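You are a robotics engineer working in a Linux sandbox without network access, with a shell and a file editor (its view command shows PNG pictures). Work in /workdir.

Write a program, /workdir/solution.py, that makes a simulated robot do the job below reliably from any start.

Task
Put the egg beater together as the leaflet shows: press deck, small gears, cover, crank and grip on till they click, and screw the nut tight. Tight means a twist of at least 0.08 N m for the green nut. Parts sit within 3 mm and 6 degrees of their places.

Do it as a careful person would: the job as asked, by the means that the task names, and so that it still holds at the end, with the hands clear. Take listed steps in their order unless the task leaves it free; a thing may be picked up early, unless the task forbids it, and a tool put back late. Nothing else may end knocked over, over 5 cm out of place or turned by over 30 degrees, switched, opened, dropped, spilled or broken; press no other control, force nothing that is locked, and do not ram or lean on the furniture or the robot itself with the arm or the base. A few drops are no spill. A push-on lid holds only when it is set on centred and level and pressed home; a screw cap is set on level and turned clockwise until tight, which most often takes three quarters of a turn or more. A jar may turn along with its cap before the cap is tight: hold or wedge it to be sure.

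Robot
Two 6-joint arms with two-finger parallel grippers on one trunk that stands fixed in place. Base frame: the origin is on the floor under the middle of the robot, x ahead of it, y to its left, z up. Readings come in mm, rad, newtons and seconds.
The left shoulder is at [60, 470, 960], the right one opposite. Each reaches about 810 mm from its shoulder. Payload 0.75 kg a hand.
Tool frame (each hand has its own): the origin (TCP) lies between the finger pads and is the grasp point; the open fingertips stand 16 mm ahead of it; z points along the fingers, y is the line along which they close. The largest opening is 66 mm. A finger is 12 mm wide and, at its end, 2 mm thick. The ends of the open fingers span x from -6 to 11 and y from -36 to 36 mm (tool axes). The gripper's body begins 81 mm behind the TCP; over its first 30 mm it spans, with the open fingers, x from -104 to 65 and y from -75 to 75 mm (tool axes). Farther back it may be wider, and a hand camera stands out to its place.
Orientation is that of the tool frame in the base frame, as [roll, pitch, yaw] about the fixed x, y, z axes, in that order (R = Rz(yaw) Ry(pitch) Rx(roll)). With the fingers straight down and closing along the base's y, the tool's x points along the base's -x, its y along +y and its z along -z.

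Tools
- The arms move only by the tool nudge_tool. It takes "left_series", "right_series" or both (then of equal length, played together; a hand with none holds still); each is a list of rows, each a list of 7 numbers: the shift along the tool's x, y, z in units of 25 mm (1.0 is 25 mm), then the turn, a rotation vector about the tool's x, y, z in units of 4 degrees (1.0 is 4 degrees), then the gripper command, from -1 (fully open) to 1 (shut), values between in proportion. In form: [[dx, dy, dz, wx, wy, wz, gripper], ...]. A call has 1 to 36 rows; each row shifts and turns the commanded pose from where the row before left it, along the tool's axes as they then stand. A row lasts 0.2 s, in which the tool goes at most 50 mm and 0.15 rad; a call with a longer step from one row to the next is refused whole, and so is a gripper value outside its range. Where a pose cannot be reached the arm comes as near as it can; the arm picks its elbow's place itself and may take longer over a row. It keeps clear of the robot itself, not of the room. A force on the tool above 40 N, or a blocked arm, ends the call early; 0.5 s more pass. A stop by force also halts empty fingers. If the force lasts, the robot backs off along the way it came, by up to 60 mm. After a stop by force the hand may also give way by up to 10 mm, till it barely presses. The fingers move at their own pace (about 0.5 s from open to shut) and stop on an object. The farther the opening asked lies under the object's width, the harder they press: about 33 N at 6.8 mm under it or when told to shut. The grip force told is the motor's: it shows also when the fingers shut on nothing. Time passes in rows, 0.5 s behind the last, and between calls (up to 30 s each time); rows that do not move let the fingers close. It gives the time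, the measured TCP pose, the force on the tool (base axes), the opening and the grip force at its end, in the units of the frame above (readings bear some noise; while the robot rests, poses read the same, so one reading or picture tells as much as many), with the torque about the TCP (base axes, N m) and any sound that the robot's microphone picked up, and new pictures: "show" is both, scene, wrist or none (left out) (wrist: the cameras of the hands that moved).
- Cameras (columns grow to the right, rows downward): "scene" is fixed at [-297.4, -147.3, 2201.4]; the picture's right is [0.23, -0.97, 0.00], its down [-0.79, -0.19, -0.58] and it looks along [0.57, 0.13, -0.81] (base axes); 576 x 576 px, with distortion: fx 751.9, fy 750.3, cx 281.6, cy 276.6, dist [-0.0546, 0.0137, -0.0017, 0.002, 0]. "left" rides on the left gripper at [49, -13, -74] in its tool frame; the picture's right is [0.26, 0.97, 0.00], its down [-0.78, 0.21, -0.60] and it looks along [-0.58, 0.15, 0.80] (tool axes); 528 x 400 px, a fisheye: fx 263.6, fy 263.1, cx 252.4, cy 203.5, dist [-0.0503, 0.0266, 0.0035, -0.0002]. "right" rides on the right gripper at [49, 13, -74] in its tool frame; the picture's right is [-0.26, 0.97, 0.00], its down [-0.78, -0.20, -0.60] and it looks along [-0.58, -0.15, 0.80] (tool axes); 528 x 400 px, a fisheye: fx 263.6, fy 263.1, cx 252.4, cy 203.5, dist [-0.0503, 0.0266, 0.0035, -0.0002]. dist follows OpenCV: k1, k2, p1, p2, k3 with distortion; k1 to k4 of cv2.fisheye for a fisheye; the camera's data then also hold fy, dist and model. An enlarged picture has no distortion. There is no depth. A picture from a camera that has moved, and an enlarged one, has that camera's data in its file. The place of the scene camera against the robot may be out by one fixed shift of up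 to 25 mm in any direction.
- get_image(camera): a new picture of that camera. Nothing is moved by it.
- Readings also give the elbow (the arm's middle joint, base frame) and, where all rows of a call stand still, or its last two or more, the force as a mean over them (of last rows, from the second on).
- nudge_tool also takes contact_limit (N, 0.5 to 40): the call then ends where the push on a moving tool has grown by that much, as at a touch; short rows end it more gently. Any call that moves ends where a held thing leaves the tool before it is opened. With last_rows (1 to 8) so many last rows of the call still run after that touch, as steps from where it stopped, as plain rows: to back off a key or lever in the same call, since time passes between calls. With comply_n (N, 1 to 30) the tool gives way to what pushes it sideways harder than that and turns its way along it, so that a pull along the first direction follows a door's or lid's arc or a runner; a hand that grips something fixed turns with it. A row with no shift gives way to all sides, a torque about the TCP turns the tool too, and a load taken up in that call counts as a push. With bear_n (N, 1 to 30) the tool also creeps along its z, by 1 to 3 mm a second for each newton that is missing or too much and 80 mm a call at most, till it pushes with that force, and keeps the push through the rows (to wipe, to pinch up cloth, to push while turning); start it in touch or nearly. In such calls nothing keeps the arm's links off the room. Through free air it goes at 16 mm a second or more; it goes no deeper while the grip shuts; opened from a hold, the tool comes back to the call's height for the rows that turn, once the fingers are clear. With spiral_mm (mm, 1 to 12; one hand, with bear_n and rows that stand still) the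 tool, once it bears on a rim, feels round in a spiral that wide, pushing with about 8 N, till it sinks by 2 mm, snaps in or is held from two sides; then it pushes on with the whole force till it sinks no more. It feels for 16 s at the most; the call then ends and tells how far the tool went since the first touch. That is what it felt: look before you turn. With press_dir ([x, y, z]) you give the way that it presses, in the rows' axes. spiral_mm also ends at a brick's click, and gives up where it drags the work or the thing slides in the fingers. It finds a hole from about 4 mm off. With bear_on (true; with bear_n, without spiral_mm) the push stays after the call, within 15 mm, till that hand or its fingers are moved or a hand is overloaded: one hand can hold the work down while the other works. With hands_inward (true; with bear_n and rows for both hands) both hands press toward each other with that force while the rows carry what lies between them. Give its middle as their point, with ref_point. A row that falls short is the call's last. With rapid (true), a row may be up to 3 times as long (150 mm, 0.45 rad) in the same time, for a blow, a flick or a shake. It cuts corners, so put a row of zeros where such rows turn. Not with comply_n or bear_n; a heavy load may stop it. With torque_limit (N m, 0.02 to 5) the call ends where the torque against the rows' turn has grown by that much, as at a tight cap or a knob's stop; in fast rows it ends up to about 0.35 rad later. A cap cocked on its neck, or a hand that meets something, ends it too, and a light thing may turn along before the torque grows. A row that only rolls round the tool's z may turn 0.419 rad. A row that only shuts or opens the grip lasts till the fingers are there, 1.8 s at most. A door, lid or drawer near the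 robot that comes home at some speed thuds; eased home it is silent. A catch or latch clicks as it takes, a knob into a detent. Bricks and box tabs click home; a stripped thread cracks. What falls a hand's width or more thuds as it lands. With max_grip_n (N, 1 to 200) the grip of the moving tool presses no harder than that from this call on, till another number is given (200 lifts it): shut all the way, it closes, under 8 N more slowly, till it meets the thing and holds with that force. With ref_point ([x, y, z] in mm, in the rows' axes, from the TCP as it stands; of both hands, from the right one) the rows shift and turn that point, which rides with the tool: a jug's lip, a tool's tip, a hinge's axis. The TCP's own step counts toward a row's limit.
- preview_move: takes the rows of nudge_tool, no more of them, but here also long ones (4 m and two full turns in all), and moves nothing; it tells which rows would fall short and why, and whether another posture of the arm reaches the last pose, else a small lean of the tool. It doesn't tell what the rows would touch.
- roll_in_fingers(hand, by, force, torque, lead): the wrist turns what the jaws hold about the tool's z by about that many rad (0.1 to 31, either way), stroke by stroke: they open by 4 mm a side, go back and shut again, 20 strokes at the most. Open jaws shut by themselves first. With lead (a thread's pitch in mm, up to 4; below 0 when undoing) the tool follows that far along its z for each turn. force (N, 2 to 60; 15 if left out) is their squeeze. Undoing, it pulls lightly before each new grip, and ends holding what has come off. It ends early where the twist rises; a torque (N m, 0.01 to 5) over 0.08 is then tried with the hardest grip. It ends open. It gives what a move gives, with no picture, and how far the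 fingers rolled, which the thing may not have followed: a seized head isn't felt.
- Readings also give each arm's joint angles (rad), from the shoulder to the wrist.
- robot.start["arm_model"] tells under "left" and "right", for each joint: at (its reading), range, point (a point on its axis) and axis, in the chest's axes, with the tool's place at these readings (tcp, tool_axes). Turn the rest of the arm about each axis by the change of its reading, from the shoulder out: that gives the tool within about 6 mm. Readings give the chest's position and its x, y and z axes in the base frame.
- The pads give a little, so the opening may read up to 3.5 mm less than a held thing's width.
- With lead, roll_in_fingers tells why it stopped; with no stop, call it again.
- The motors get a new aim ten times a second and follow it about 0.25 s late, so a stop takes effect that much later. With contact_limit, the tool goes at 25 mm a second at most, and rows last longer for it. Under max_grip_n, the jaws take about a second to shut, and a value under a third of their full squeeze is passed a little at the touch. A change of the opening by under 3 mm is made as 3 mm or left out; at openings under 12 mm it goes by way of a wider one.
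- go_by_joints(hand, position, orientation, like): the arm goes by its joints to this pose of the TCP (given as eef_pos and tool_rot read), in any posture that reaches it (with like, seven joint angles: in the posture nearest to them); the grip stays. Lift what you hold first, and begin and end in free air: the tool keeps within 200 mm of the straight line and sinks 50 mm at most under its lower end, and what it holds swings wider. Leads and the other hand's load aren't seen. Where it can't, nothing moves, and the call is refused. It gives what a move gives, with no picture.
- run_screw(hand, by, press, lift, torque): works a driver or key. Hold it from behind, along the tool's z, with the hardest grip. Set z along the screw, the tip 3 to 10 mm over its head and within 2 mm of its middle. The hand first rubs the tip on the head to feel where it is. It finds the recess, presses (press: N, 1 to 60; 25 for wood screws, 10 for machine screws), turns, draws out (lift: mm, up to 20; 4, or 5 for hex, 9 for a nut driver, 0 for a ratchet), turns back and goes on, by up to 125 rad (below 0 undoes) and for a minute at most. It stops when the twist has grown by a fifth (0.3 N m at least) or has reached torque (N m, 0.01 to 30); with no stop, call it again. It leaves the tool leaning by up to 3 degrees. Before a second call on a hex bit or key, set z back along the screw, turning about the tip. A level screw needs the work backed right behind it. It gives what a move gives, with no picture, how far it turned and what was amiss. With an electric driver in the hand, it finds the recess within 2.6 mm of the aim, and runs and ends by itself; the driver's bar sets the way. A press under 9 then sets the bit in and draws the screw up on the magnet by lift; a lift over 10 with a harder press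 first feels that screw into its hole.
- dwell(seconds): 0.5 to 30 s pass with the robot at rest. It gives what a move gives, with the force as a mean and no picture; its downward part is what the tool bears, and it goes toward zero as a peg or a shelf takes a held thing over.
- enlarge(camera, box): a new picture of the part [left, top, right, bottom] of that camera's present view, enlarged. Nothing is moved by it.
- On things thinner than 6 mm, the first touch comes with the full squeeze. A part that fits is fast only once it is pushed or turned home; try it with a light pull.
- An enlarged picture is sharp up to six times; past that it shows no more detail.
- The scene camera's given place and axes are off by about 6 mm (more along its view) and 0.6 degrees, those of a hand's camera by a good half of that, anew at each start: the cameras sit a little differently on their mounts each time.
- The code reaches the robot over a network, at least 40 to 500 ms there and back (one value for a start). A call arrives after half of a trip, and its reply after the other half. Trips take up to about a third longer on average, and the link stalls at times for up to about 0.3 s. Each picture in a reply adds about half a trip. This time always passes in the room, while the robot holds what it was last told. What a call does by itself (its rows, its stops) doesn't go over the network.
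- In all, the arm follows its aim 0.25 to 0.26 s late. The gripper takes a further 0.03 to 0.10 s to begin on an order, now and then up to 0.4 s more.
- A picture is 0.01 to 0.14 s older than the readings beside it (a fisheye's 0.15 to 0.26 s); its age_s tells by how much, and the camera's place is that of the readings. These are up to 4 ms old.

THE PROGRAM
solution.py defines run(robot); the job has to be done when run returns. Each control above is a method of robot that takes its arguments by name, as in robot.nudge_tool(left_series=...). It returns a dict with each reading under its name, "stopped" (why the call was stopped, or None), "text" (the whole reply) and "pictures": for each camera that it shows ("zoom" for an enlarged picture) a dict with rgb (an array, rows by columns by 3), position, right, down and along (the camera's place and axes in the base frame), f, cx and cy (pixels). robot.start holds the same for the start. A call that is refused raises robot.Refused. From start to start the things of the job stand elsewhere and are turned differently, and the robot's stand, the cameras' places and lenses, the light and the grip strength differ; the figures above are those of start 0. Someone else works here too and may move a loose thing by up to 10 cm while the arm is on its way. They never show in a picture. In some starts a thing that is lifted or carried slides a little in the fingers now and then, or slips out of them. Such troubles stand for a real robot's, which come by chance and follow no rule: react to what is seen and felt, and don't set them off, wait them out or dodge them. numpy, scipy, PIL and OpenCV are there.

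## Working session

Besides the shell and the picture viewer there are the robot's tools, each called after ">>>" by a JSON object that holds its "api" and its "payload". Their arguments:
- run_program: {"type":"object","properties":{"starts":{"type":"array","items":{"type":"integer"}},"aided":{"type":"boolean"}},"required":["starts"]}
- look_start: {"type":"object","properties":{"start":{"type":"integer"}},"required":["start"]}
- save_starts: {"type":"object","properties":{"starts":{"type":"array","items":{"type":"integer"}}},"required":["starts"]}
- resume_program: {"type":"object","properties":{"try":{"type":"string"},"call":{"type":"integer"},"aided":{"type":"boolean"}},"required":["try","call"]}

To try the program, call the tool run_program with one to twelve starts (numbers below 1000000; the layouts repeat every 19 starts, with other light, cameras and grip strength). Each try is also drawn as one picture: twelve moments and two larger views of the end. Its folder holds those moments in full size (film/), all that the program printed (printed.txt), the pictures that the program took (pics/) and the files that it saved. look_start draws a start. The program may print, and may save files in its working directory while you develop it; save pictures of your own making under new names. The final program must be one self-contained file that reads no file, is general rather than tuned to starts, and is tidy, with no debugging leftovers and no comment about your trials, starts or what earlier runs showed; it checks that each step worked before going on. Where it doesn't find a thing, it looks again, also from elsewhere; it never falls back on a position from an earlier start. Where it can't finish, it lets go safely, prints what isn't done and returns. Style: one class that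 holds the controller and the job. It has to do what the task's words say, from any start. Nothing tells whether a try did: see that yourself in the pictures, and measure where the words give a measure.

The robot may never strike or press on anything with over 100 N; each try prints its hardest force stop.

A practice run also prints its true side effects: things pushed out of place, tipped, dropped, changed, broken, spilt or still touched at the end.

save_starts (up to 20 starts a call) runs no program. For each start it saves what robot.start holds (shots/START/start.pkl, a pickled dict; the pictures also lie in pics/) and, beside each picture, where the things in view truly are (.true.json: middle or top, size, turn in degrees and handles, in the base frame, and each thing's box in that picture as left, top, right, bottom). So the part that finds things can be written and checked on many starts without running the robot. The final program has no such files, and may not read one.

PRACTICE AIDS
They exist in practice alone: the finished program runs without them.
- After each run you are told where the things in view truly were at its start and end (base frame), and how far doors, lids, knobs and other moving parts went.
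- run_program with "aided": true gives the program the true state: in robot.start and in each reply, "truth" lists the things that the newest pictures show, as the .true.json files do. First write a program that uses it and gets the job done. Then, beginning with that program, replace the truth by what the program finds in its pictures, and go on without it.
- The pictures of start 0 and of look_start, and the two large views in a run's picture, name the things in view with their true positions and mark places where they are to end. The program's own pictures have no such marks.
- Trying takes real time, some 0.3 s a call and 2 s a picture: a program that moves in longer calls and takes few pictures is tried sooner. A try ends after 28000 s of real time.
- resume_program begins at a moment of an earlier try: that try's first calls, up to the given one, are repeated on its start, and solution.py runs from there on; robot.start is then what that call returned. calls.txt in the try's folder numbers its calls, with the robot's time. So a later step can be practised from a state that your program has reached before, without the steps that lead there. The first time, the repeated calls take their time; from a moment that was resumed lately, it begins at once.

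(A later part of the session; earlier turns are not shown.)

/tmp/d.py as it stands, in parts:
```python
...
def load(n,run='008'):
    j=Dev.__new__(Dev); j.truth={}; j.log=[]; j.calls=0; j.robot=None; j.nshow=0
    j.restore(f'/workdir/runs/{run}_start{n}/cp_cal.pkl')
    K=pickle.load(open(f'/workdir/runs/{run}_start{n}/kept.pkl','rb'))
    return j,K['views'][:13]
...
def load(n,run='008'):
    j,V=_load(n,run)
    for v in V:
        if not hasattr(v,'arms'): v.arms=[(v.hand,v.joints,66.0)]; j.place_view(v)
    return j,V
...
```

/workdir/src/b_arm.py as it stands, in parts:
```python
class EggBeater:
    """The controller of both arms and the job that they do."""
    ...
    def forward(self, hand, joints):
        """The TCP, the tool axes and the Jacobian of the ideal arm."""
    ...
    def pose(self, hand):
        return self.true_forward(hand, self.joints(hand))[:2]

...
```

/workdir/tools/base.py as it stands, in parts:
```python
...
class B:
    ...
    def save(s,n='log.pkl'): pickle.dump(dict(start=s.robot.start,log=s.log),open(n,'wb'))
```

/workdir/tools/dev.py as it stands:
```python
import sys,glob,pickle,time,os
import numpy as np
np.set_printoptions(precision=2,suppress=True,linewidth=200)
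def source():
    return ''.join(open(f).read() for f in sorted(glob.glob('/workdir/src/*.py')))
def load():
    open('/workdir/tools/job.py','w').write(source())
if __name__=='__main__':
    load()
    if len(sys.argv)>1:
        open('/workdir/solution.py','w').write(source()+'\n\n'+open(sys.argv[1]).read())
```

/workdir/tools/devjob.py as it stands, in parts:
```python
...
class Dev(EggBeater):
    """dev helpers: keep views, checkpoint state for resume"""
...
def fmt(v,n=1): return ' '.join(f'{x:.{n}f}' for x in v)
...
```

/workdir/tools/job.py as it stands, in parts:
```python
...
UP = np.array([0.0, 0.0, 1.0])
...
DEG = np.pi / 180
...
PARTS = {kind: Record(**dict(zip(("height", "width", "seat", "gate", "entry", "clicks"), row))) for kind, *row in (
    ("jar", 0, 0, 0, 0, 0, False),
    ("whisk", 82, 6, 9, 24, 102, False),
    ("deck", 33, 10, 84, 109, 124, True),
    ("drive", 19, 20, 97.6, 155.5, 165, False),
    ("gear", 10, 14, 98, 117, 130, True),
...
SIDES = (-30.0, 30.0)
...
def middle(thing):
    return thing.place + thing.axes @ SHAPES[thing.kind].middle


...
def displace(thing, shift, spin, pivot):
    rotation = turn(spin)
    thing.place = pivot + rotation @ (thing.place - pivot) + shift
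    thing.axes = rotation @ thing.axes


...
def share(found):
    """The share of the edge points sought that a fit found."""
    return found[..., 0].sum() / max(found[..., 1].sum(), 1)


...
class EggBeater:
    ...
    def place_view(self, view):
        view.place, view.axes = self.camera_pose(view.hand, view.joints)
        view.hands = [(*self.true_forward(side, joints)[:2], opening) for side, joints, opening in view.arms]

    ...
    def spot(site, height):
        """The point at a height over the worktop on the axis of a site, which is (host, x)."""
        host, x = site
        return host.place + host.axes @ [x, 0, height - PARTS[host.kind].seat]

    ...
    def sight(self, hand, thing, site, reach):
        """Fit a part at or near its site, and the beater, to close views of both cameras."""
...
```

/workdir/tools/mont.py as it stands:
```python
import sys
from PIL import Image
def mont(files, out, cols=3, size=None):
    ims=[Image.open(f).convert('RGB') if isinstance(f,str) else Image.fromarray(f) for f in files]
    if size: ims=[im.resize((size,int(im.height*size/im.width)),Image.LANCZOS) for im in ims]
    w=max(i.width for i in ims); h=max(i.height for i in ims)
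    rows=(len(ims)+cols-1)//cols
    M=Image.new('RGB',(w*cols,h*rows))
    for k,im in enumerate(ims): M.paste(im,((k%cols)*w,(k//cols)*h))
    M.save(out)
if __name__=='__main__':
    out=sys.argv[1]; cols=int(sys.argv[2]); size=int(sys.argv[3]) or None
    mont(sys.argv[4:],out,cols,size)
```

```bash
cd /workdir; ls runs; ls runs/020_start5 | head -100; tail -90 runs/020_start5/log.txt
```

```text
001_start0
003_start0
004_start0
005_start0
006_start0
007_start0
008_start0
008_start1
008_start2
008_start3
008_start4
008_start5
008_start6
008_start7
008_start8
008_start9
009_start0
010_start0
011_start0
012_start0
013_start0
014_start0
015_start0
016_start0
017_start0
018_start0
019_start0
019_start1
019_start3
020_start3
020_start5
calls.txt
cp_grip.pkl
cp_hover_nut.pkl
cp_regrip0.pkl
cp_regrip1.pkl
cp_regrip2.pkl
film
film.png
kept.pkl
log.txt
pics
printed.txt
s015_locate_whisk.jpg
s015_locate_whisk.pkl
s016_sight_whisk.jpg
s016_sight_whisk.pkl
s017_sight_whisk.jpg
s017_sight_whisk.pkl
s018_sight_whisk.jpg
s018_sight_whisk.pkl
s019_locate_whisk.jpg
s019_locate_whisk.pkl
s020_sight_whisk.jpg
s020_sight_whisk.pkl
s021_sight_whisk.jpg
s021_sight_whisk.pkl
s022_sight_whisk.jpg
s022_sight_whisk.pkl
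s023_locate_deck.jpg
s023_locate_deck.pkl
s024_sight_deck.jpg
s024_sight_deck.pkl
s025_sight_deck.jpg
s025_sight_deck.pkl
s026_sight_deck.jpg
s026_sight_deck.pkl
s027_locate_drive.jpg
s027_locate_drive.pkl
s028_sight_drive.jpg
s028_sight_drive.pkl
s029_sight_drive.jpg
s029_sight_drive.pkl
s030_sight_drive.jpg
s030_sight_drive.pkl
s031_locate_gear.jpg
s031_locate_gear.pkl
s032_sight_gear.jpg
s032_sight_gear.pkl
s033_sight_gear.jpg
s033_sight_gear.pkl
s034_sight_gear.jpg
s034_sight_gear.pkl
s035_sight_gear.jpg
s035_sight_gear.pkl
s036_sight_gear.jpg
s036_sight_gear.pkl
s037_locate_gear.jpg
s037_locate_gear.pkl
s038_sight_gear.jpg
s038_sight_gear.pkl
s039_sight_gear.jpg
s039_sight_gear.pkl
s040_sight_gear.jpg
s040_sight_gear.pkl
s041_locate_cover.jpg
s041_locate_cover.pkl
s042_sight_cover.jpg
s042_sight_cover.pkl
s043_sight_cover.jpg
s043_sight_cover.pkl
s044_sight_cover.jpg
s044_sight_cover.pkl
s045_locate_crank.jpg
s045_locate_crank.pkl
s046_sight_crank.jpg
s046_sight_crank.pkl
s047_sight_crank.jpg
s047_sight_crank.pkl
s048_sight_crank.jpg
s048_sight_crank.pkl
s049_locate_grip.jpg
s049_locate_grip.pkl
s050_sight_grip.jpg
s050_sight_grip.pkl
s051_sight_grip.jpg
s051_sight_grip.pkl
s052_sight_grip.jpg
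s052_sight_grip.pkl
s053_locate_nut.jpg
s053_locate_nut.pkl
s054_sight_nut.jpg
s054_sight_nut.pkl
s055_sight_nut.jpg
s055_sight_nut.pkl
s056_sight_nut.jpg
s056_sight_nut.pkl
s057_regrip_nut.jpg
s057_regrip_nut.pkl
s058_regrip_nut.jpg
s058_regrip_nut.pkl
CHECKPOINT grip call 534
PLAN nut left [ 45. -70.   0.] 22 -2.3
[538] s053_locate_nut 293.9 173.3 901.3 tilt 0.0 0.0 yaw 3.7 found 331/506
took the nut: 24.4 wide
[553] s054_sight_nut 465.2 91.7 1061.5 tilt 0.4 -0.3 yaw 33.6 found 236/391 133/248 405/614 508/852
[556] s055_sight_nut 464.1 93.5 1059.7 tilt 0.0 -0.1 yaw 34.3 found 228/389 110/251 413/599 523/845
CHECKPOINT hover_nut call 564
  sink565 -0.1 -0.6 7.2 r -0.2 -0.0 0.0 P0 F 0 -1 2
  sink566 1.2 -1.7 5.8 r -0.3 -0.3 -0.0 P0 F -3 0 10
  sink567 0.1 -0.8 5.8 r -0.3 -0.3 -0.0 P0 F 4 -4 2
  sink568 -1.6 -0.4 1.4 r 0.4 0.3 -0.1 P2 F -5 3 -0
  sink569 -1.2 -0.4 1.9 r 0.2 0.2 0.2 P0 F 2 -5 1
  sink570 -1.3 -0.6 1.3 r 0.1 0.2 0.1 P2 F -4 3 6
  sink571 -1.4 -0.6 1.3 r 0.2 0.1 -0.0 P2 F -5 4 4
  sink572 -1.1 -1.2 1.2 r -0.0 -0.0 -0.1 P3 F -5 3 11
[574] s056_sight_nut 463.5 92.0 1050.6 tilt 0.0 -0.1 yaw 34.9 found 217/389 116/187 311/418 486/787
   TRUE nut [468.0, 82.0, 1059.0] [1051.0, 1067.0] -147.0
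   TRUE jar [468.0, 83.0, 946.0] [900.0, 992.0] -162.0
   TRUE deck [468.0, 82.0, 1020.0] [984.0, 1056.0] -162.0
   TRUE crank [459.0, 61.0, 1046.0] [1032.0, 1060.0] -113.0
sweep left 45 95
sweep left 50 95
sweep left 55 95
sweep left 60 45
sweep right 45 -5
sweep right 50 -5
sweep right 55 -5
sweep right 60 -5
azimuths [ -3.  -8. -13. -18. -23. -28. -33. -38. -43. -48. -53. -58. -63. -68. -73. -78. -83. -88. -93. -98.] now -40.696063491431346
  st0.1 [576] 0.3 0.1 -0.1 r -0.03 -0.01 0.19 F -6 5 0 T -0.09 -0.13 0.03 w 24.4 33.0
  st0.2 [577] 0.4 0.1 -0.2 r -0.15 -0.12 -0.13 F -5 4 -0 T -0.01 -0.06 0.08 w 24.4 32.7
  st0.3 [578] 0.5 -0.1 -0.3 r -0.25 -0.23 0.15 F -6 2 -0 T -0.02 -0.08 0.12 w 24.4 33.2
     nut [468.0, 82.0, 1059.0] [1051.0, 1067.0] -175.0 jar [468.0, 82.0, 946.0] -162.0 deck -162.0 crank -113.0 hand -69
  st0.4 [580] 0.6 -0.3 -0.3 r -0.12 -0.16 -0.03 F -6 3 0 T -0.04 -0.10 0.10 w 24.4 32.7
  st0.5 [581] 0.6 -0.2 -0.4 r -0.40 -0.23 0.28 F -4 0 1 T 0.04 -0.10 0.19 w 24.4 32.9
  st0.6 [582] 0.4 -0.5 -0.6 r -0.31 -0.20 0.11 F -6 1 -1 T -0.10 -0.10 0.19 w 24.4 32.7
     nut [468.0, 82.0, 1059.0] [1051.0, 1067.0] 156.0 jar [468.0, 82.0, 946.0] -162.0 deck -162.0 crank -113.0 hand -98
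[586] s057_regrip_nut 462.4 91.6 1050.8 tilt -0.2 -0.2 yaw -21.0 found 305/501 354/616
CHECKPOINT regrip0 call 588
regrip 24.6
  st1.1 [590] -0.8 -0.1 0.0 r 0.08 0.27 0.28 F 6 -8 2 T 0.07 -0.05 0.12 w 24.6 32.9
  st1.2 [591] -0.8 -0.5 0.0 r 0.27 0.18 -0.05 F 6 -8 3 T 0.18 -0.01 0.04 w 24.6 33.5
  st1.3 [592] -0.6 -1.5 -0.4 r 0.17 -0.03 -0.22 F 5 -8 2 T 0.30 0.10 0.05 w 24.5 33.2
     nut [467.0, 83.0, 1059.0] [1051.0, 1067.0] 125.0 jar [467.0, 82.0, 946.0] -163.0 deck -163.0 crank -114.0 hand -35
  st1.4 [594] -3.1 -1.5 -0.6 r 0.51 0.08 -0.56 F 4 -6 0 T -0.04 -0.33 0.08 w 24.5 32.9
  st1.5 [595] -3.7 -2.0 -1.4 r 0.52 0.21 -0.75 F -6 2 0 T -0.02 -0.32 0.08 w 24.5 32.7
  st1.6 [596] -3.8 -2.2 -1.5 r 0.29 0.13 -0.61 F -8 3 1 T 0.07 -0.15 0.12 w 24.5 32.6
     nut [465.0, 82.0, 1058.0] [1050.0, 1067.0] 93.0 jar [464.0, 82.0, 946.0] -165.0 deck -166.0 crank -116.0 hand -67
  st1.7 [598] -4.3 -2.3 -1.6 r 0.12 0.03 -0.79 F -7 1 0 T 0.04 -0.15 0.10 w 24.5 32.3
  st1.8 [599] -4.7 -2.5 -1.9 r 0.41 0.04 -1.05 F -8 2 0 T -0.10 -0.20 0.12 w 24.5 33.1
  st1.9 [600] -4.7 -2.3 -2.0 r -0.12 0.02 -1.27 F -10 3 0 T 0.04 -0.25 0.10 w 24.5 32.9
     nut [465.0, 83.0, 1059.0] [1050.0, 1067.0] 62.0 jar [465.0, 83.0, 946.0] -166.0 deck -166.0 crank -116.0 hand -99
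[604] s058_regrip_nut 458.2 91.7 1050.7 tilt -0.1 -0.0 yaw -115.2 found 310/503 355/546
CHECKPOINT regrip1 call 605
regrip 24.8
  st2.1 [607] -0.6 0.2 0.4 r 0.08 0.23 0.00 F 7 -9 3 T 0.18 -0.05 0.05 w 24.8 32.6
  st2.2 [608] -1.2 -0.3 0.3 r 0.25 0.05 -0.13 F 5 -8 2 T 0.26 0.00 0.05 w 24.8 33.1
  st2.3 [609] -2.6 -0.9 -0.0 r 0.51 0.21 -0.25 F 4 -9 3 T 0.23 0.00 0.05 w 24.8 32.7
     nut [461.0, 82.0, 1058.0] [1050.0, 1067.0] 33.0 jar [461.0, 82.0, 946.0] -169.0 deck -169.0 crank -120.0 hand -35
  st2.4 [611] -3.0 -1.1 -0.2 r 0.44 0.00 -0.70 F 5 -7 3 T 0.19 -0.05 -0.02 w 24.6 33.1
  st2.5 [612] -3.3 -1.6 -0.7 r 0.42 0.04 -0.73 F -9 3 0 T 0.04 -0.22 0.10 w 24.6 32.9
  st2.6 [613] -2.9 -2.4 -1.0 r 0.46 0.18 -0.81 F -9 4 -0 T -0.01 -0.04 0.08 w 24.6 33.4
     nut [461.0, 82.0, 1059.0] [1051.0, 1067.0] 2.0 jar [460.0, 82.0, 947.0] -170.0 deck -170.0 crank -121.0 hand -67
  st2.7 [615] -3.5 -2.4 -1.0 r 0.38 0.17 -0.84 F -10 4 0 T 0.01 -0.13 0.06 w 24.6 33.4
  st2.8 [616] -3.4 -2.4 -1.3 r 0.42 0.10 -0.92 F -10 4 1 T 0.02 -0.13 0.08 w 24.6 33.4
  st2.9 [617] -3.7 -2.0 -1.2 r 0.25 0.04 -0.69 F -12 4 1 T -0.01 -0.16 0.14 w 24.6 32.8
     nut [462.0, 83.0, 1059.0] [1050.0, 1067.0] -29.0 jar [461.0, 83.0, 946.0] -171.0 deck -171.0 crank -122.0 hand -99
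[621] s059_regrip_nut 454.8 92.5 1050.4 tilt -0.2 -0.2 yaw 140.5 found 249/481 381/504
CHECKPOINT regrip2 call 622
regrip 24.4
  st3.1 [624] -2.4 -1.3 -0.0 r 0.30 0.20 -0.30 F 5 -9 3 T 0.19 -0.01 0.09 w 24.4 32.9
  st3.2 [625] -2.9 -0.8 0.2 r 0.04 -0.03 -0.11 F 5 -9 4 T 0.20 0.00 0.08 w 24.4 32.5
  st3.3 [626] -3.7 -2.4 -0.4 r 0.23 -0.20 -0.45 F 3 -8 2 T 0.22 0.10 0.06 w 24.4 33.0
     nut [455.0, 83.0, 1058.0] [1050.0, 1066.0] -48.0 jar [455.0, 83.0, 946.0] -176.0 deck -176.0 crank -125.0 hand -31
  st3.4 [628] -4.4 -1.8 -0.2 r 0.32 0.24 -0.73 F 4 -7 2 T 0.22 0.05 0.06 w 24.4 32.9
  st3.5 [629] -3.0 -3.0 -0.5 r 0.17 0.30 -0.47 F -10 5 -0 T 0.03 0.02 0.06 w 24.4 33.1
  st3.6 [630] -3.5 -2.6 -0.7 r -0.07 0.23 -0.59 F -8 5 1 T -0.03 -0.08 0.08 w 24.4 33.3
     nut [456.0, 83.0, 1059.0] [1050.0, 1067.0] -76.0 jar [455.0, 83.0, 947.0] -176.0 deck -177.0 crank -126.0 hand -61
  st3.7 [632] -3.8 -2.6 -1.3 r -0.15 0.19 -0.56 F -10 4 1 T -0.07 -0.07 0.11 w 24.4 32.7
  st3.8 [633] -1.3 0.3 -1.2 r 0.24 -0.04 -0.35 F -8 5 -0 T -0.01 -0.20 0.14 w 24.4 33.4
  st3.9 [634] -1.0 0.3 -1.5 r 0.25 -0.00 -0.41 F -10 4 1 T -0.01 -0.04 0.14 w 24.4 32.7
     nut [460.0, 86.0, 1058.0] [1050.0, 1067.0] -105.0 jar [459.0, 86.0, 946.0] 178.0 deck 178.0 crank -131.0 hand -89
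Traceback (most recent call last):
  File "solution.py", line 49, in run
    nut_exp(j)
    ~~~~~~~^^^
  File "solution.py", line 31, in nut_exp
    if abs(jy-jar0)>20: raise Trouble('jar turns')
                        ^^^^^^^^^^^^^^^^^^^^^^^^^^
job.Trouble: jar turns
```

```bash
cd /workdir; cat runs/020_start5/printed.txt | head -50; tail -5 runs/020_start5/calls.txt; ls runs/020_start5/film; python3 -c "
import json;d=json.load(open('shots/5/pics/000_scene.true.json')) if False else None
"; ls shots/5 shots/5/pics; python3 tools/mont.py v/a.jpg 3 430 runs/020_start5/s056_sight_nut.jpg runs/020_start5/s057_regrip_nut.jpg runs/020_start5/s059_regrip_nut.jpg
```

```text
631 875.8 s get_image
632 877.2 s nudge_tool
633 878.5 s nudge_tool
634 879.8 s nudge_tool
635 880.0 s get_image
00_0s.png
01_25s.png
02_61s.png
03_116s.png
04_145s.png
05_214s.png
06_277s.png
07_389s.png
08_484s.png
09_597s.png
10_825s.png
11_880s.png
shots/5:
pics
start.pkl

shots/5/pics:
000_left.json
000_left.png
000_left.true.json
000_right.json
000_right.png
000_right.true.json
000_scene.json
000_scene.png
000_scene.true.json
```

View /workdir/runs/020_start5/s056_sight_nut.jpg

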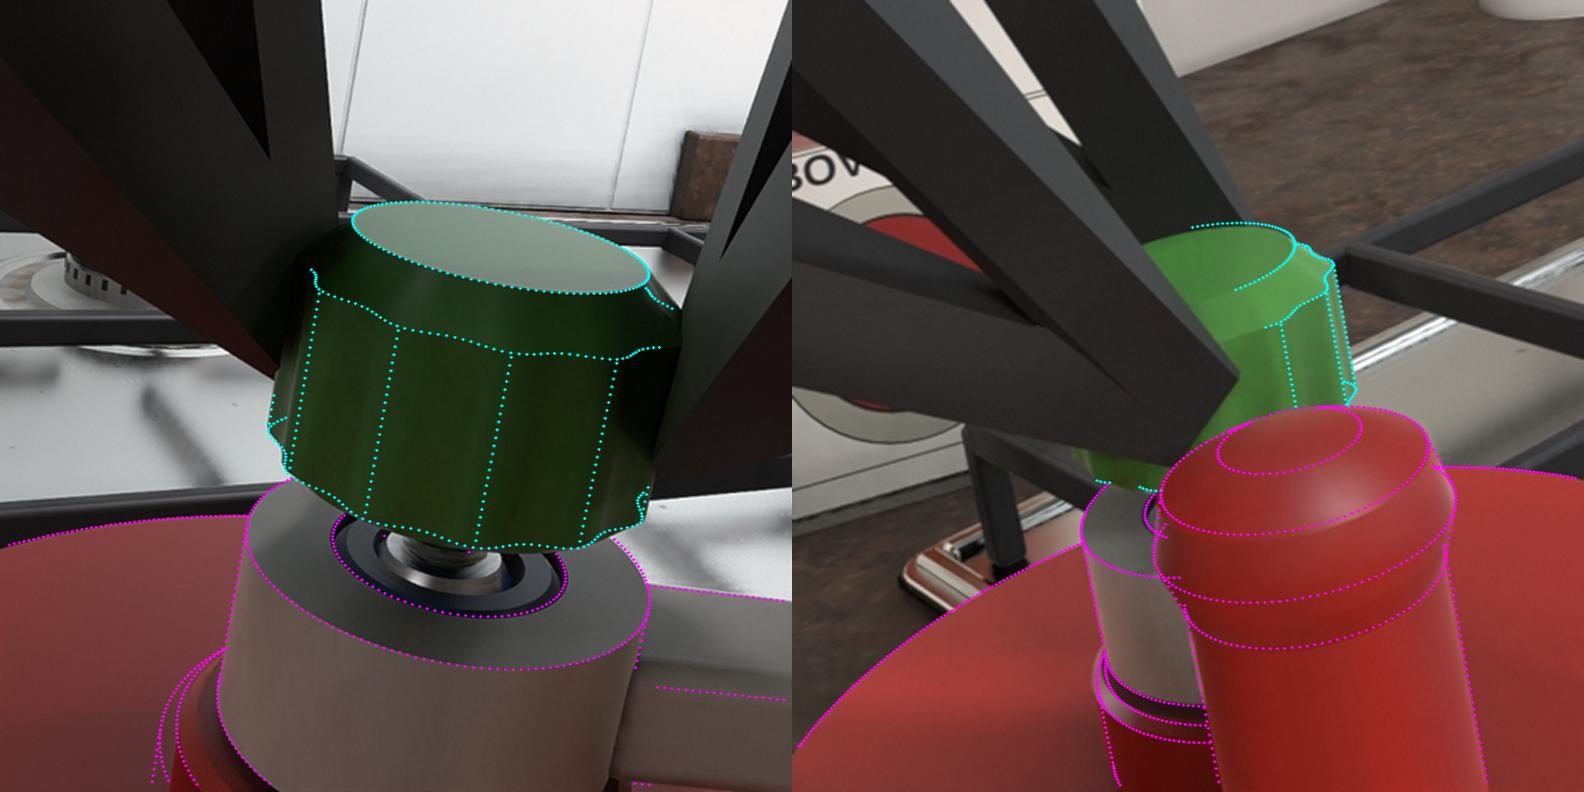

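```bash
cd /workdir; cat shots/5/pics/000_scene.true.json | python3 -c "
import json,sys
d=json.load(sys.stdin)
for t in (d if isinstance(d,list) else d.get('things',d)): print(t)
" | cut -c1-400; python3 -c "
from PIL import Image
print(Image.open('/workdir/runs/020_start5/film.png').size, Image.open('/workdir/runs/020_start5/s056_sight_nut.jpg').size)"
```

```text
{'name': 'beating jar', 'centre': [468.0, 81.0, 946.0], 'size': [128.0, 128.0, 92.0], 'yaw': -163.0, 'tilt': 0, 'foot_top_z': [900.0, 992.0], 'box': [291, 299, 365, 379]}
{'name': 'beater whisk', 'centre': [296.0, 358.0, 968.0], 'size': [49.0, 45.0, 108.0], 'yaw': -69.0, 'tilt': 0, 'foot_top_z': [914.0, 1022.0], 'box': [309, 171, 329, 192]}
{'name': 'beater whisk', 'centre': [323.0, 287.0, 968.0], 'size': [49.0, 45.0, 108.0], 'yaw': -69.0, 'tilt': 0, 'foot_top_z': [914.0, 1022.0], 'box': [303, 196, 325, 226]}
{'name': 'drive gear', 'centre': [371.0, -268.0, 923.0], 'size': [39.0, 39.0, 46.0], 'yaw': 130.0, 'tilt': 0, 'foot_top_z': [900.0, 946.0], 'box': [167, 470, 191, 495]}
{'name': 'gear deck', 'centre': [447.0, 277.0, 936.0], 'size': [132.0, 132.0, 72.0], 'yaw': -97.0, 'tilt': 0, 'foot_top_z': [900.0, 971.0], 'box': [331, 224, 398, 288]}
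{'name': 'small gear', 'centre': [472.0, -199.0, 909.0], 'size': [19.0, 19.0, 18.0], 'yaw': 43.0, 'tilt': 0, 'foot_top_z': [900.0, 918.0], 'box': [242, 472, 254, 485]}
{'name': 'small gear', 'centre': [384.0, -206.0, 909.0], 'size': [19.0, 19.0, 18.0], 'yaw': 44.0, 'tilt': 0, 'foot_top_z': [900.0, 918.0], 'box': [197, 448, 211, 462]}
{'name': 'gear cover', 'centre': [442.0, -105.0, 916.0], 'size': [102.0, 102.0, 33.0], 'yaw': -111.0, 'tilt': 0, 'foot_top_z': [900.0, 933.0], 'box': [233, 394, 289, 452]}
{'name': 'crank arm', 'centre': [329.0, -52.0, 913.0], 'size': [74.0, 28.0, 27.0], 'yaw': -114.0, 'tilt': 0, 'foot_top_z': [900.0, 927.0], 'box': [206, 352, 242, 381]}
{'name': 'crank grip', 'centre': [293.0, -178.0, 910.0], 'size': [21.0, 21.0, 30.0], 'yaw': 149.0, 'tilt': 85, 'foot_top_z': [895.0, 924.0], 'box': [161, 406, 180, 424]}
{'name': 'green nut', 'centre': [301.0, 165.0, 908.0], 'size': [26.0, 26.0, 16.0], 'yaw': -176.0, 'tilt': 0, 'foot_top_z': [900.0, 916.0], 'box': [265, 259, 279, 273]}
{'name': 'whisk rack', 'centre': [309.0, 322.0, 914.0], 'size': [120.0, 52.0, 28.0], 'yaw': -69.0, 'tilt': 0, 'foot_top_z': [900.0, 928.0], 'box': [298, 176, 332, 235]}
{'name': 'back left burner knob', 'centre': [598.0, -492.0, 917.0], 'handles': [[598.0, -492.0, 927.0]], 'moves': 'turns', 'axis': [0.0, 0.0, 1.0], 'pivot': [598.0, -492.0, 907.0], 'now': 0.0, 'shut_open': [0.0, 180.0]}
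{'name': 'oven mode dial', 'centre': [219.0, 70.0, 796.0], 'handles': [[216.0, 70.0, 796.0]], 'moves': 'turns', 'axis': [1.0, 0.0, 0.0], 'pivot': [230.0, 70.0, 796.0], 'now': 0.0, 'shut_open': [0.0, 270.0]}
{'name': 'oven temperature dial', 'centre': [219.0, -270.0, 796.0], 'handles': [[216.0, -270.0, 796.0]], 'moves': 'turns', 'axis': [1.0, 0.0, 0.0], 'pivot': [230.0, -270.0, 796.0], 'now': 0.0, 'shut_open': [0.0, 260.0]}
{'name': 'front left burner knob', 'centre': [658.0, -492.0, 917.0], 'handles': [[658.0, -492.0, 927.0]], 'moves': 'turns', 'axis': [0.0, 0.0, 1.0], 'pivot': [658.0, -492.0, 907.0], 'now': 0.0, 'shut_open': [0.0, 180.0]}
(1280, 1000) (1584, 792)
```

```bash
cd /workdir; cat > /tmp/n1.py <<'E'
import sys; sys.path.insert(0,'/workdir/tools')
from devjob import *
k=pickle.load(open('/workdir/runs/020_start5/kept.pkl','rb'))
j=Dev.__new__(Dev); j.arms=k['arms']
for c,h,q,cmd,FT in k['log']:
    if h=='left' and c>=572:
        tcp,tool,J=j.forward(h,q); tau=J.T@np.r_[FT[:3],FT[3:]*1000]/1000
        print(c,'q',fmt(q/DEG,1),'| lag',fmt((q-cmd)/DEG,2),'| tau',fmt(tau,2))
print(j.arms['left'].play/DEG)
E
python3 /tmp/n1.py
```

```text
572 q 44.5 9.1 86.9 -1.6 35.6 6.2 | lag 0.23 -0.26 -0.09 -0.16 -0.15 0.20 | tau 0.67 -6.44 -3.76 0.10 -0.71 -0.00
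575 q 44.5 9.0 86.9 -1.6 35.6 5.9 | lag 0.26 -0.27 -0.05 -0.20 -0.16 -0.09 | tau -0.03 -4.61 -2.71 -0.08 -0.62 -0.06
576 q 41.1 9.2 86.7 12.5 36.3 -14.1 | lag 0.23 -0.14 0.83 -0.55 -0.31 0.72 | tau 0.42 -1.17 1.05 0.02 0.87 -0.01
577 q 37.7 10.5 85.1 25.2 40.3 -33.0 | lag 0.10 -0.15 0.96 0.10 -0.44 -0.09 | tau 0.06 -0.66 1.08 -0.11 0.81 0.02
578 q 34.8 12.6 82.2 33.8 46.4 -47.3 | lag 0.19 -0.26 1.21 0.03 -0.83 0.15 | tau 1.04 -0.58 1.01 0.06 0.90 0.03
580 q 32.4 15.9 77.3 39.3 54.7 -58.5 | lag 0.19 -0.10 0.88 -0.04 -0.48 0.16 | tau 0.95 -1.05 0.93 0.02 1.10 0.00
581 q 30.4 19.7 71.8 43.0 62.9 -67.2 | lag 0.16 -0.37 1.47 0.24 -1.03 0.04 | tau 1.20 -1.08 0.09 0.25 0.56 0.05
582 q 29.1 24.7 63.9 44.9 72.4 -73.8 | lag 0.20 -0.29 1.33 0.13 -0.84 0.04 | tau 1.73 -0.39 0.87 0.23 0.97 0.05
584 q 28.9 25.0 63.6 44.8 72.8 -74.1 | lag -0.02 0.01 1.01 0.01 -0.45 -0.29 | tau 0.03 -0.75 -0.40 0.22 0.00 0.05
585 q 55.2 18.2 74.2 -36.6 58.4 63.3 | lag -0.18 0.15 1.16 0.40 -0.47 -0.26 | tau -0.30 0.30 1.75 0.35 1.18 0.00
587 q 55.5 18.2 73.8 -36.8 58.9 63.6 | lag -0.18 2.55 1.06 0.17 -0.56 -0.14 | tau -0.33 2.20 1.29 0.29 0.00 0.01
588 q 55.5 17.9 73.9 -36.5 59.0 63.5 | lag -0.19 2.39 0.33 -0.14 -0.56 -0.12 | tau 0.78 -0.17 -2.08 -0.31 -1.59 -0.02
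589 q 55.6 17.8 74.1 -36.4 59.0 63.3 | lag -0.15 2.30 0.52 0.03 -0.56 -0.31 | tau 0.70 1.14 -0.93 -0.12 -1.25 -0.11
590 q 53.2 13.9 79.6 -31.1 50.4 52.3 | lag 0.28 2.32 -0.24 -0.41 0.44 0.48 | tau 0.63 -0.03 -2.55 -0.32 -1.77 0.02
591 q 50.2 11.1 83.7 -22.6 42.7 37.2 | lag 0.31 2.33 -0.25 -0.37 0.41 0.18 | tau 1.00 -0.47 -2.93 -0.22 -1.79 -0.09
592 q 46.6 9.4 86.2 -10.1 37.2 18.1 | lag 0.36 2.37 -0.11 -0.51 0.02 0.31 | tau 1.25 0.35 -2.16 0.05 -1.34 -0.09
594 q 43.0 8.8 86.9 5.4 36.3 -4.2 | lag 0.57 2.19 0.01 -0.56 -0.08 0.21 | tau 0.48 0.39 -1.61 -0.04 -1.27 -0.11
595 q 39.3 9.8 85.7 20.1 39.4 -25.6 | lag 0.57 -0.01 0.78 -0.42 -0.00 0.14 | tau 1.37 -1.22 0.64 0.06 0.69 -0.14
596 q 35.9 11.9 82.9 31.1 45.4 -42.8 | lag 0.61 -0.10 1.04 -0.32 -0.40 0.27 | tau 1.54 -1.43 0.86 0.11 1.12 -0.04
598 q 33.0 15.1 78.4 38.3 53.7 -56.4 | lag 0.59 -0.21 1.31 0.00 -0.56 -0.13 | tau 2.08 -1.21 0.72 0.25 1.14 -0.05
599 q 30.9 19.7 71.5 42.0 63.6 -66.0 | lag 0.69 -0.03 1.00 -0.32 -0.21 0.00 | tau 2.20 -1.31 0.84 0.32 1.34 -0.06
600 q 29.3 25.1 63.2 44.9 73.7 -74.0 | lag 0.53 -0.12 1.41 0.27 -0.38 -0.66 | tau 2.56 -1.39 1.04 0.21 1.77 -0.11
602 q 28.9 25.4 63.0 44.4 73.8 -73.6 | lag 0.12 0.15 1.17 -0.23 -0.27 -0.28 | tau 0.59 0.18 1.32 -0.23 1.24 -0.02
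603 q 55.2 18.0 74.6 -36.9 58.3 63.7 | lag -0.17 -0.03 1.56 0.03 -0.73 -0.01 | tau -1.24 0.12 1.84 0.14 1.39 0.02
605 q 56.0 17.7 74.3 -36.4 59.4 63.8 | lag -0.19 2.61 -0.00 0.16 -0.37 -0.31 | tau 0.34 0.12 -1.71 -0.28 -1.52 -0.02
606 q 56.0 17.6 74.3 -36.4 59.4 63.7 | lag -0.19 2.51 0.05 0.25 -0.37 -0.42 | tau 0.76 0.46 -1.60 -0.18 -1.49 -0.06
607 q 53.6 13.6 80.1 -31.0 50.6 52.4 | lag 0.18 2.30 -0.27 -0.07 0.24 0.08 | tau 0.59 0.02 -2.75 -0.47 -1.89 -0.10
608 q 50.7 10.6 84.3 -23.0 42.9 37.9 | lag 0.34 2.30 -0.22 -0.33 0.28 0.20 | tau 1.18 0.09 -2.46 -0.17 -1.62 -0.13
609 q 47.3 8.9 86.6 -10.6 38.1 18.9 | lag 0.53 2.34 -0.36 -0.38 0.71 0.28 | tau 1.82 -0.31 -2.60 0.13 -1.56 -0.10
611 q 43.4 8.3 87.5 5.0 36.3 -3.7 | lag 0.46 2.21 -0.06 -0.11 0.35 -0.21 | tau 1.07 -0.54 -2.70 0.11 -1.48 -0.14
612 q 39.7 9.2 86.4 19.6 39.2 -24.9 | lag 0.53 -0.19 1.10 -0.19 -0.08 0.00 | tau 1.92 -1.42 1.18 0.17 1.19 -0.09
613 q 36.3 11.6 83.1 30.5 45.7 -42.2 | lag 0.55 0.10 0.70 -0.27 0.18 0.22 | tau 1.45 -1.00 1.65 0.10 1.53 0.03
615 q 33.4 14.8 78.6 37.6 53.9 -55.6 | lag 0.58 0.02 0.85 -0.19 0.08 0.24 | tau 2.16 -1.55 1.25 0.20 1.68 -0.05
616 q 31.2 19.1 72.2 41.7 63.4 -65.6 | lag 0.61 0.09 0.80 -0.21 0.06 0.21 | tau 2.33 -1.72 1.18 0.24 1.88 -0.04
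617 q 29.7 24.2 64.3 44.2 73.2 -73.2 | lag 0.60 -0.20 1.31 -0.07 -0.35 0.15 | tau 2.73 -1.98 1.14 0.38 2.15 -0.02
619 q 29.2 24.4 64.1 44.1 73.3 -73.5 | lag 0.15 0.01 1.15 -0.08 -0.23 -0.12 | tau 0.75 -0.24 0.70 0.03 0.89 0.01
620 q 55.6 17.8 74.6 -36.8 58.6 64.2 | lag -0.18 0.14 1.19 0.22 -0.47 0.02 | tau -0.87 0.63 2.16 0.32 1.36 0.01
622 q 56.3 17.0 75.2 -37.1 59.5 64.6 | lag -0.14 2.58 -0.21 0.12 0.01 -0.02 | tau 0.27 0.06 -1.64 -0.26 -1.36 -0.00
623 q 56.4 16.8 75.4 -37.0 59.5 64.6 | lag -0.05 2.40 -0.02 0.23 -0.03 -0.05 | tau 0.91 1.01 -1.15 -0.19 -1.31 -0.13
624 q 54.5 13.2 80.6 -32.5 51.5 54.5 | lag 0.48 2.35 -0.48 -0.21 0.44 0.03 | tau 1.39 -0.13 -2.67 -0.26 -1.85 -0.07
625 q 51.9 10.1 85.0 -26.0 43.9 42.6 | lag 0.56 2.07 0.01 -0.61 0.12 0.75 | tau 1.57 -0.79 -3.21 -0.17 -1.91 -0.08
626 q 49.0 8.4 87.5 -15.9 38.2 26.3 | lag 0.78 2.18 -0.02 -0.80 0.01 0.68 | tau 1.91 0.11 -2.07 0.21 -1.33 -0.05
628 q 45.4 7.5 88.5 -1.6 36.0 6.0 | lag 0.58 2.16 -0.23 0.12 0.53 -0.18 | tau 1.17 -0.03 -2.19 0.14 -1.26 -0.05
629 q 41.9 8.1 87.8 12.4 36.8 -13.8 | lag 0.60 0.08 0.63 -0.13 0.30 0.41 | tau 1.76 -1.26 1.84 0.30 1.59 0.04
630 q 38.5 9.1 86.5 25.1 40.5 -32.4 | lag 0.51 -0.12 1.08 0.33 -0.06 0.02 | tau 1.29 -1.87 0.97 0.17 1.21 0.01
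632 q 35.5 11.3 83.7 33.9 46.7 -47.1 | lag 0.53 -0.19 1.36 0.44 -0.29 -0.05 | tau 2.17 -1.66 1.23 0.33 1.55 0.04
633 q 32.8 14.5 79.0 39.0 54.7 -58.2 | lag 0.25 -0.16 1.16 -0.09 -0.09 0.10 | tau 0.98 -1.06 1.44 -0.16 1.40 -0.05
634 q 30.8 18.6 72.9 42.5 63.5 -66.9 | lag 0.24 -0.05 1.05 -0.08 -0.00 0.08 | tau 1.90 -1.82 1.12 0.25 1.81 0.06
[[ 0.19  0.36  1.14 -0.1  -0.01  0.39]
 [-0.15 -0.24 -0.12 -0.22 -0.26 -0.04]]
```

```bash
cd /workdir; grep -n -B6 -A6 "not where it should" runs/020_start3/log.txt | cut -c1-200; grep -h "sight_" runs/020_*/log.txt | awk '{printf "%s ", $2; for(i=12;i<=NF;i++){split($i,a,"/"); if(a[2]>0) printf "%.2f ", a[1]/a[2]; else printf "- "}; printf "| "}' | fold -w 220
```

```text
142-   TRUE jar [447.0, 36.0, 946.0] [900.0, 992.0] 94.0
143-PLAN gear left [ 55. -70.   0.] 32 -1.6
144-[293] s035_locate_gear 329.1 -217.4 900.1 tilt 0.0 0.0 yaw -3.0 found 604/720
145-took the gear: 12.2 wide
146-[306] s036_sight_gear 455.8 67.3 1029.5 tilt 0.1 0.1 yaw 22.5 found 345/589 84/321 336/689 705/900 26/64 74/125
147-[310] s037_sight_gear 451.9 69.9 1024.5 tilt -0.5 0.4 yaw 22.2 found 337/588 101/558 807/1072 705/942 34/66 80/126
148:the gear is not where it should be; looking again
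149-TROUBLE at call 310 clock 434.7
150-[342] s038_pin_jar 457.9 40.0 900.4 tilt -0.8 -0.5 yaw -79.9 found 292/429 310/495 26/35 131/232
151-[342] s039_pin_jar 457.8 39.9 900.6 tilt -0.8 -0.5 yaw -80.2 found 290/425 308/496 26/35 129/229
152-[350] s040_sight_gear 452.2 70.9 1030.3 tilt 0.0 0.5 yaw 17.7 found 481/588 406/518 564/805 775/998 40/66 74/128
153-[354] s041_sight_gear 453.8 68.5 1022.4 tilt 0.7 -1.7 yaw 18.0 found 443/602 354/500 711/1057 846/1126 35/66 79/128
154-  sink356 0.8 0.3 18.6 r -0.2 -0.1 0.1 P0 F 1 -1 2
s016_sight_whisk 0.71 0.74 0.69 0.64 | s017_sight_whisk 0.73 0.77 0.75 0.55 | s018_sight_whisk 0.72 0.68 0.64 0.56 | s020_sight_whisk 0.75 0.79 0.56 0.58 | s021_sight_whisk 0.65 0.72 0.48 0.56 | s022_sight_whisk 0.62 0.6
9 0.46 0.55 | s024_sight_deck 0.86 0.57 0.00 0.61 | s025_sight_deck 0.85 0.80 0.80 0.61 | s026_sight_deck 0.79 0.77 0.50 0.53 | s028_sight_drive 0.75 0.80 0.69 0.70 | s029_sight_drive 0.75 0.79 0.65 0.62 | s030_sight_dri
ve 0.80 0.74 0.71 0.67 | s032_sight_gear 0.79 0.75 0.78 0.67 0.62 0.46 | s033_sight_gear 0.74 0.64 0.79 0.69 0.67 0.63 | s034_sight_gear 0.81 0.82 0.81 0.69 0.33 0.44 | s036_sight_gear 0.59 0.26 0.49 0.78 0.41 0.59 | s03
7_sight_gear 0.57 0.18 0.75 0.75 0.52 0.63 | s040_sight_gear 0.82 0.78 0.70 0.78 0.61 0.58 | s041_sight_gear 0.74 0.71 0.67 0.75 0.53 0.62 | s042_sight_gear 0.76 0.83 0.71 0.75 0.36 0.36 | s044_sight_cover 0.90 0.86 0.72
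 0.65 | s045_sight_cover 0.89 0.82 0.77 0.61 | s046_sight_cover 0.91 0.82 0.68 0.62 | s047_sight_cover 0.89 0.81 0.55 0.61 | s048_sight_cover 0.88 0.89 0.80 0.80 | s050_sight_crank 0.59 0.91 0.83 0.90 | s051_sight_crank 
0.59 0.90 0.85 0.90 | s052_sight_crank 0.68 0.71 0.86 0.87 | s054_sight_grip 0.90 0.66 0.86 - 0.60 0.54 | s055_sight_grip 0.91 0.68 0.91 - 0.61 0.53 | s056_sight_grip 0.64 0.62 0.77 1.00 0.79 0.62 | s016_sight_whisk 0.78
 0.60 0.45 0.52 | s017_sight_whisk 0.82 0.71 0.64 0.48 | s018_sight_whisk 0.76 0.65 0.67 0.50 | s020_sight_whisk 0.82 0.81 0.61 0.64 | s021_sight_whisk 0.73 0.67 0.63 0.56 | s022_sight_whisk 0.71 0.64 0.61 0.53 | s024_si
ght_deck 0.85 0.65 0.33 0.63 | s025_sight_deck 0.82 0.73 0.25 0.59 | s026_sight_deck 0.82 0.81 0.60 0.48 | s028_sight_drive 0.73 0.81 0.64 0.60 | s029_sight_drive 0.75 0.82 0.65 0.59 | s030_sight_drive 0.74 0.81 0.77 0.7
5 | s032_sight_gear 0.85 0.79 0.80 0.80 0.63 - | s033_sight_gear 0.87 0.65 0.79 0.80 0.61 - | s034_sight_gear 0.83 0.63 0.79 0.79 0.62 - | s035_sight_gear 0.84 0.77 0.80 0.79 0.61 - | s036_sight_gear 0.81 0.64 0.81 0.79 
0.67 - | s038_sight_gear 0.82 0.77 0.71 0.77 0.66 0.60 | s039_sight_gear 0.81 0.75 0.74 0.76 0.64 0.60 | s040_sight_gear 0.72 0.85 0.74 0.77 0.55 0.45 | s042_sight_cover 0.90 0.89 0.70 0.62 | s043_sight_cover 0.88 0.87 0
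.72 0.62 | s044_sight_cover 0.89 0.89 0.80 0.75 | s046_sight_crank 0.67 0.88 0.87 0.79 | s047_sight_crank 0.60 0.94 0.86 0.88 | s048_sight_crank 0.70 0.77 0.78 0.90 | s050_sight_grip 0.67 0.60 0.93 - 0.84 0.60 | s051_sig
ht_grip 0.62 0.63 0.92 - 0.84 0.57 | s052_sight_grip 0.70 0.62 0.86 1.00 0.91 0.56 | s054_sight_nut 0.60 0.54 0.66 0.60 | s055_sight_nut 0.59 0.44 0.69 0.62 | s056_sight_nut 0.56 0.62 0.74 0.62 | 
```

```bash
cd /workdir; python3 - <<'E'
from PIL import Image
a=[Image.open(f'runs/020_start3/{n}.jpg').resize((1000,500)) for n in ('s036_sight_gear','s037_sight_gear')]
m=Image.new('RGB',(1000,1000)); m.paste(a[0],(0,0)); m.paste(a[1],(0,500)); m.resize((900,900)).save('v/a.jpg')
E
```

```text
(no output)
```

View /workdir/v/a.jpg

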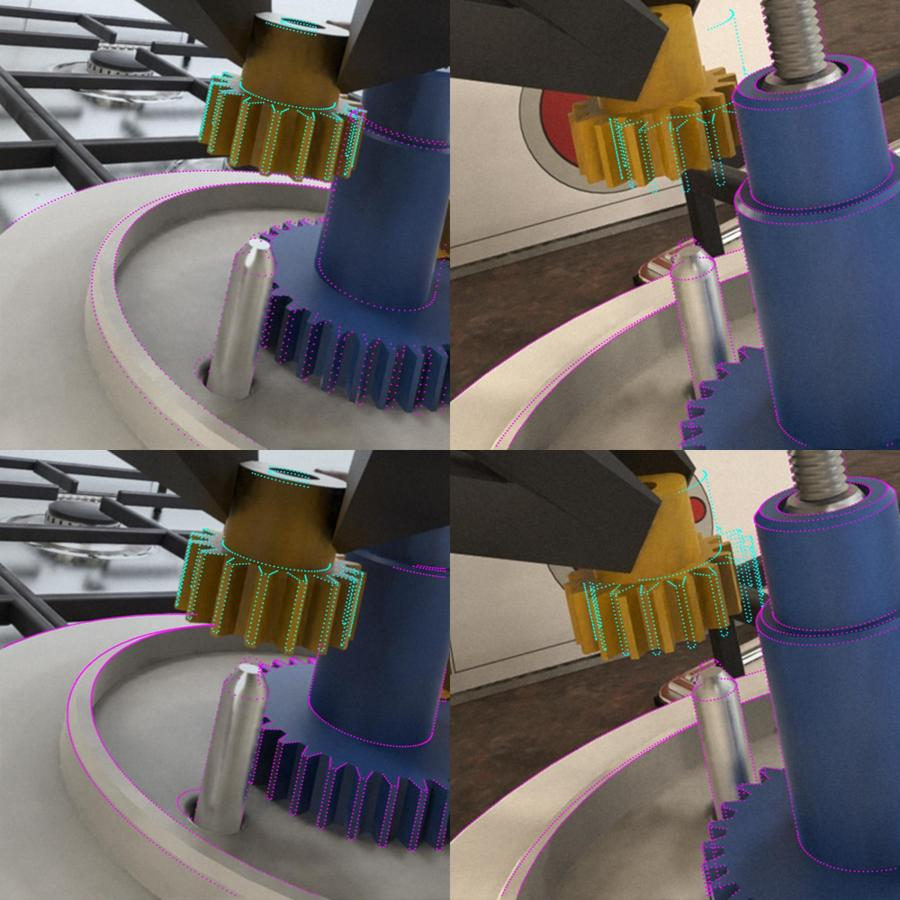

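```bash
cd /workdir; cat > tools/sightbench.py <<'E'
import sys,glob,time; sys.path.insert(0,'/workdir/tools')
from devjob import *
def case(f,seed,amp):
    k=pickle.load(open(f,'rb')); j=EggBeater.__new__(EggBeater)
    j.arms,j.things,j.built=k['arms'],k['things'],k['built']; thing=k['shown'][0]; V=k['views']; hand=V[0].hand
    get=lambda kind:[t for t in j.built if t.kind==kind]
    if thing.kind=='whisk': sites=[(get('jar')[0],x) for x in SIDES]
    elif thing.kind=='deck': sites=[(get('jar')[0],0)]
    elif thing.kind=='gear': sites=[(w,0) for w in get('whisk')]
    elif thing.kind=='grip': sites=[(get('crank')[0],50)]
    else: sites=[(get('deck')[0],0)]
    site=min(sites,key=lambda s:np.linalg.norm(j.spot(s,0)[:2]-thing.place[:2]))
    rel=lambda:thing.place-j.spot(site,PARTS[thing.kind].gate)
    ref=rel(); rng=np.random.default_rng(seed)
    for v in V: j.place_view(v)
    d=rng.uniform(-1,1,3)*[amp,amp,0.5]; w=rng.uniform(-1,1)*2*DEG*UP; p=j.built[0].place.copy()
    for t in j.built: displace(t,d,w,p)
    for t in get('drive')+get('gear'): displace(t,0,rng.uniform(-.2,.2)*UP*(seed%2),t.place.copy())
    tool=j.pose(hand)[1]
    displace(thing,tool@(rng.uniform(-1,1,3)*[amp*.6,.5,amp*.6]),tool[:,1]*rng.uniform(-1,1)*TILT*DEG,middle(thing))
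    it=iter(V); j.zoom=lambda *a:next(it); out=[]
    j.show=lambda tag,views,things,found: out.append(found)
    try: j.sight(hand,thing,site,5); ok=True
    except Trouble: ok=False
    return ok,rel()-ref,out[-1]
TILT=float(sys.argv[3]) if len(sys.argv)>3 else 2
if __name__=='__main__':
    amp=float(sys.argv[2]); n=bad=0; t0=time.time()
    for f in sorted(glob.glob('/workdir/runs/'+sys.argv[1])):
        if '020_start3' in f and ('s036' in f or 's037' in f): continue
        for seed in (0,1):
            ok,e,found=case(f,seed+n*2,amp)
            if not ok or np.linalg.norm(e[:2])>0.6 or abs(e[2])>1: bad+=1; print(f[14:-4],seed,ok,fmt(e),fmt([share(x) for x in found[0]],2))
        n+=1
    print(bad,'bad of',2*n,'time each',round((time.time()-t0)/2/n,2))
E
python3 tools/dev.py; timeout 560 python3 tools/sightbench.py '020_*/s*_sight_*.pkl' 3.5
```

```text
020_start3/s022_sight_whisk 0 True -1.5 -0.7 0.1 0.62 0.69
020_start3/s022_sight_whisk 1 True -1.7 -0.7 0.2 0.62 0.70
020_start3/s024_sight_deck 0 True -0.8 -1.7 0.7 0.64 0.82
020_start3/s024_sight_deck 1 True -0.6 -1.6 0.3 0.60 0.82
020_start3/s034_sight_gear 0 True 0.7 -0.0 -0.2 0.81 0.82
020_start5/s016_sight_whisk 1 True -1.1 1.0 0.9 0.80 0.63
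020_start5/s024_sight_deck 0 True -1.1 -0.3 1.2 0.85 0.68
020_start5/s024_sight_deck 1 True 2.2 1.2 1.8 0.84 0.68
020_start5/s025_sight_deck 0 True 3.1 4.2 -0.5 0.83 0.44
020_start5/s025_sight_deck 1 True -0.3 1.7 0.9 0.83 0.76
020_start5/s032_sight_gear 0 True -0.2 0.8 0.3 0.85 0.79
020_start5/s033_sight_gear 1 True -0.1 0.6 0.2 0.87 0.62
020_start5/s051_sight_grip 1 True 0.4 -2.5 -1.9 0.06 0.66
13 bad of 122 time each 2.72
```

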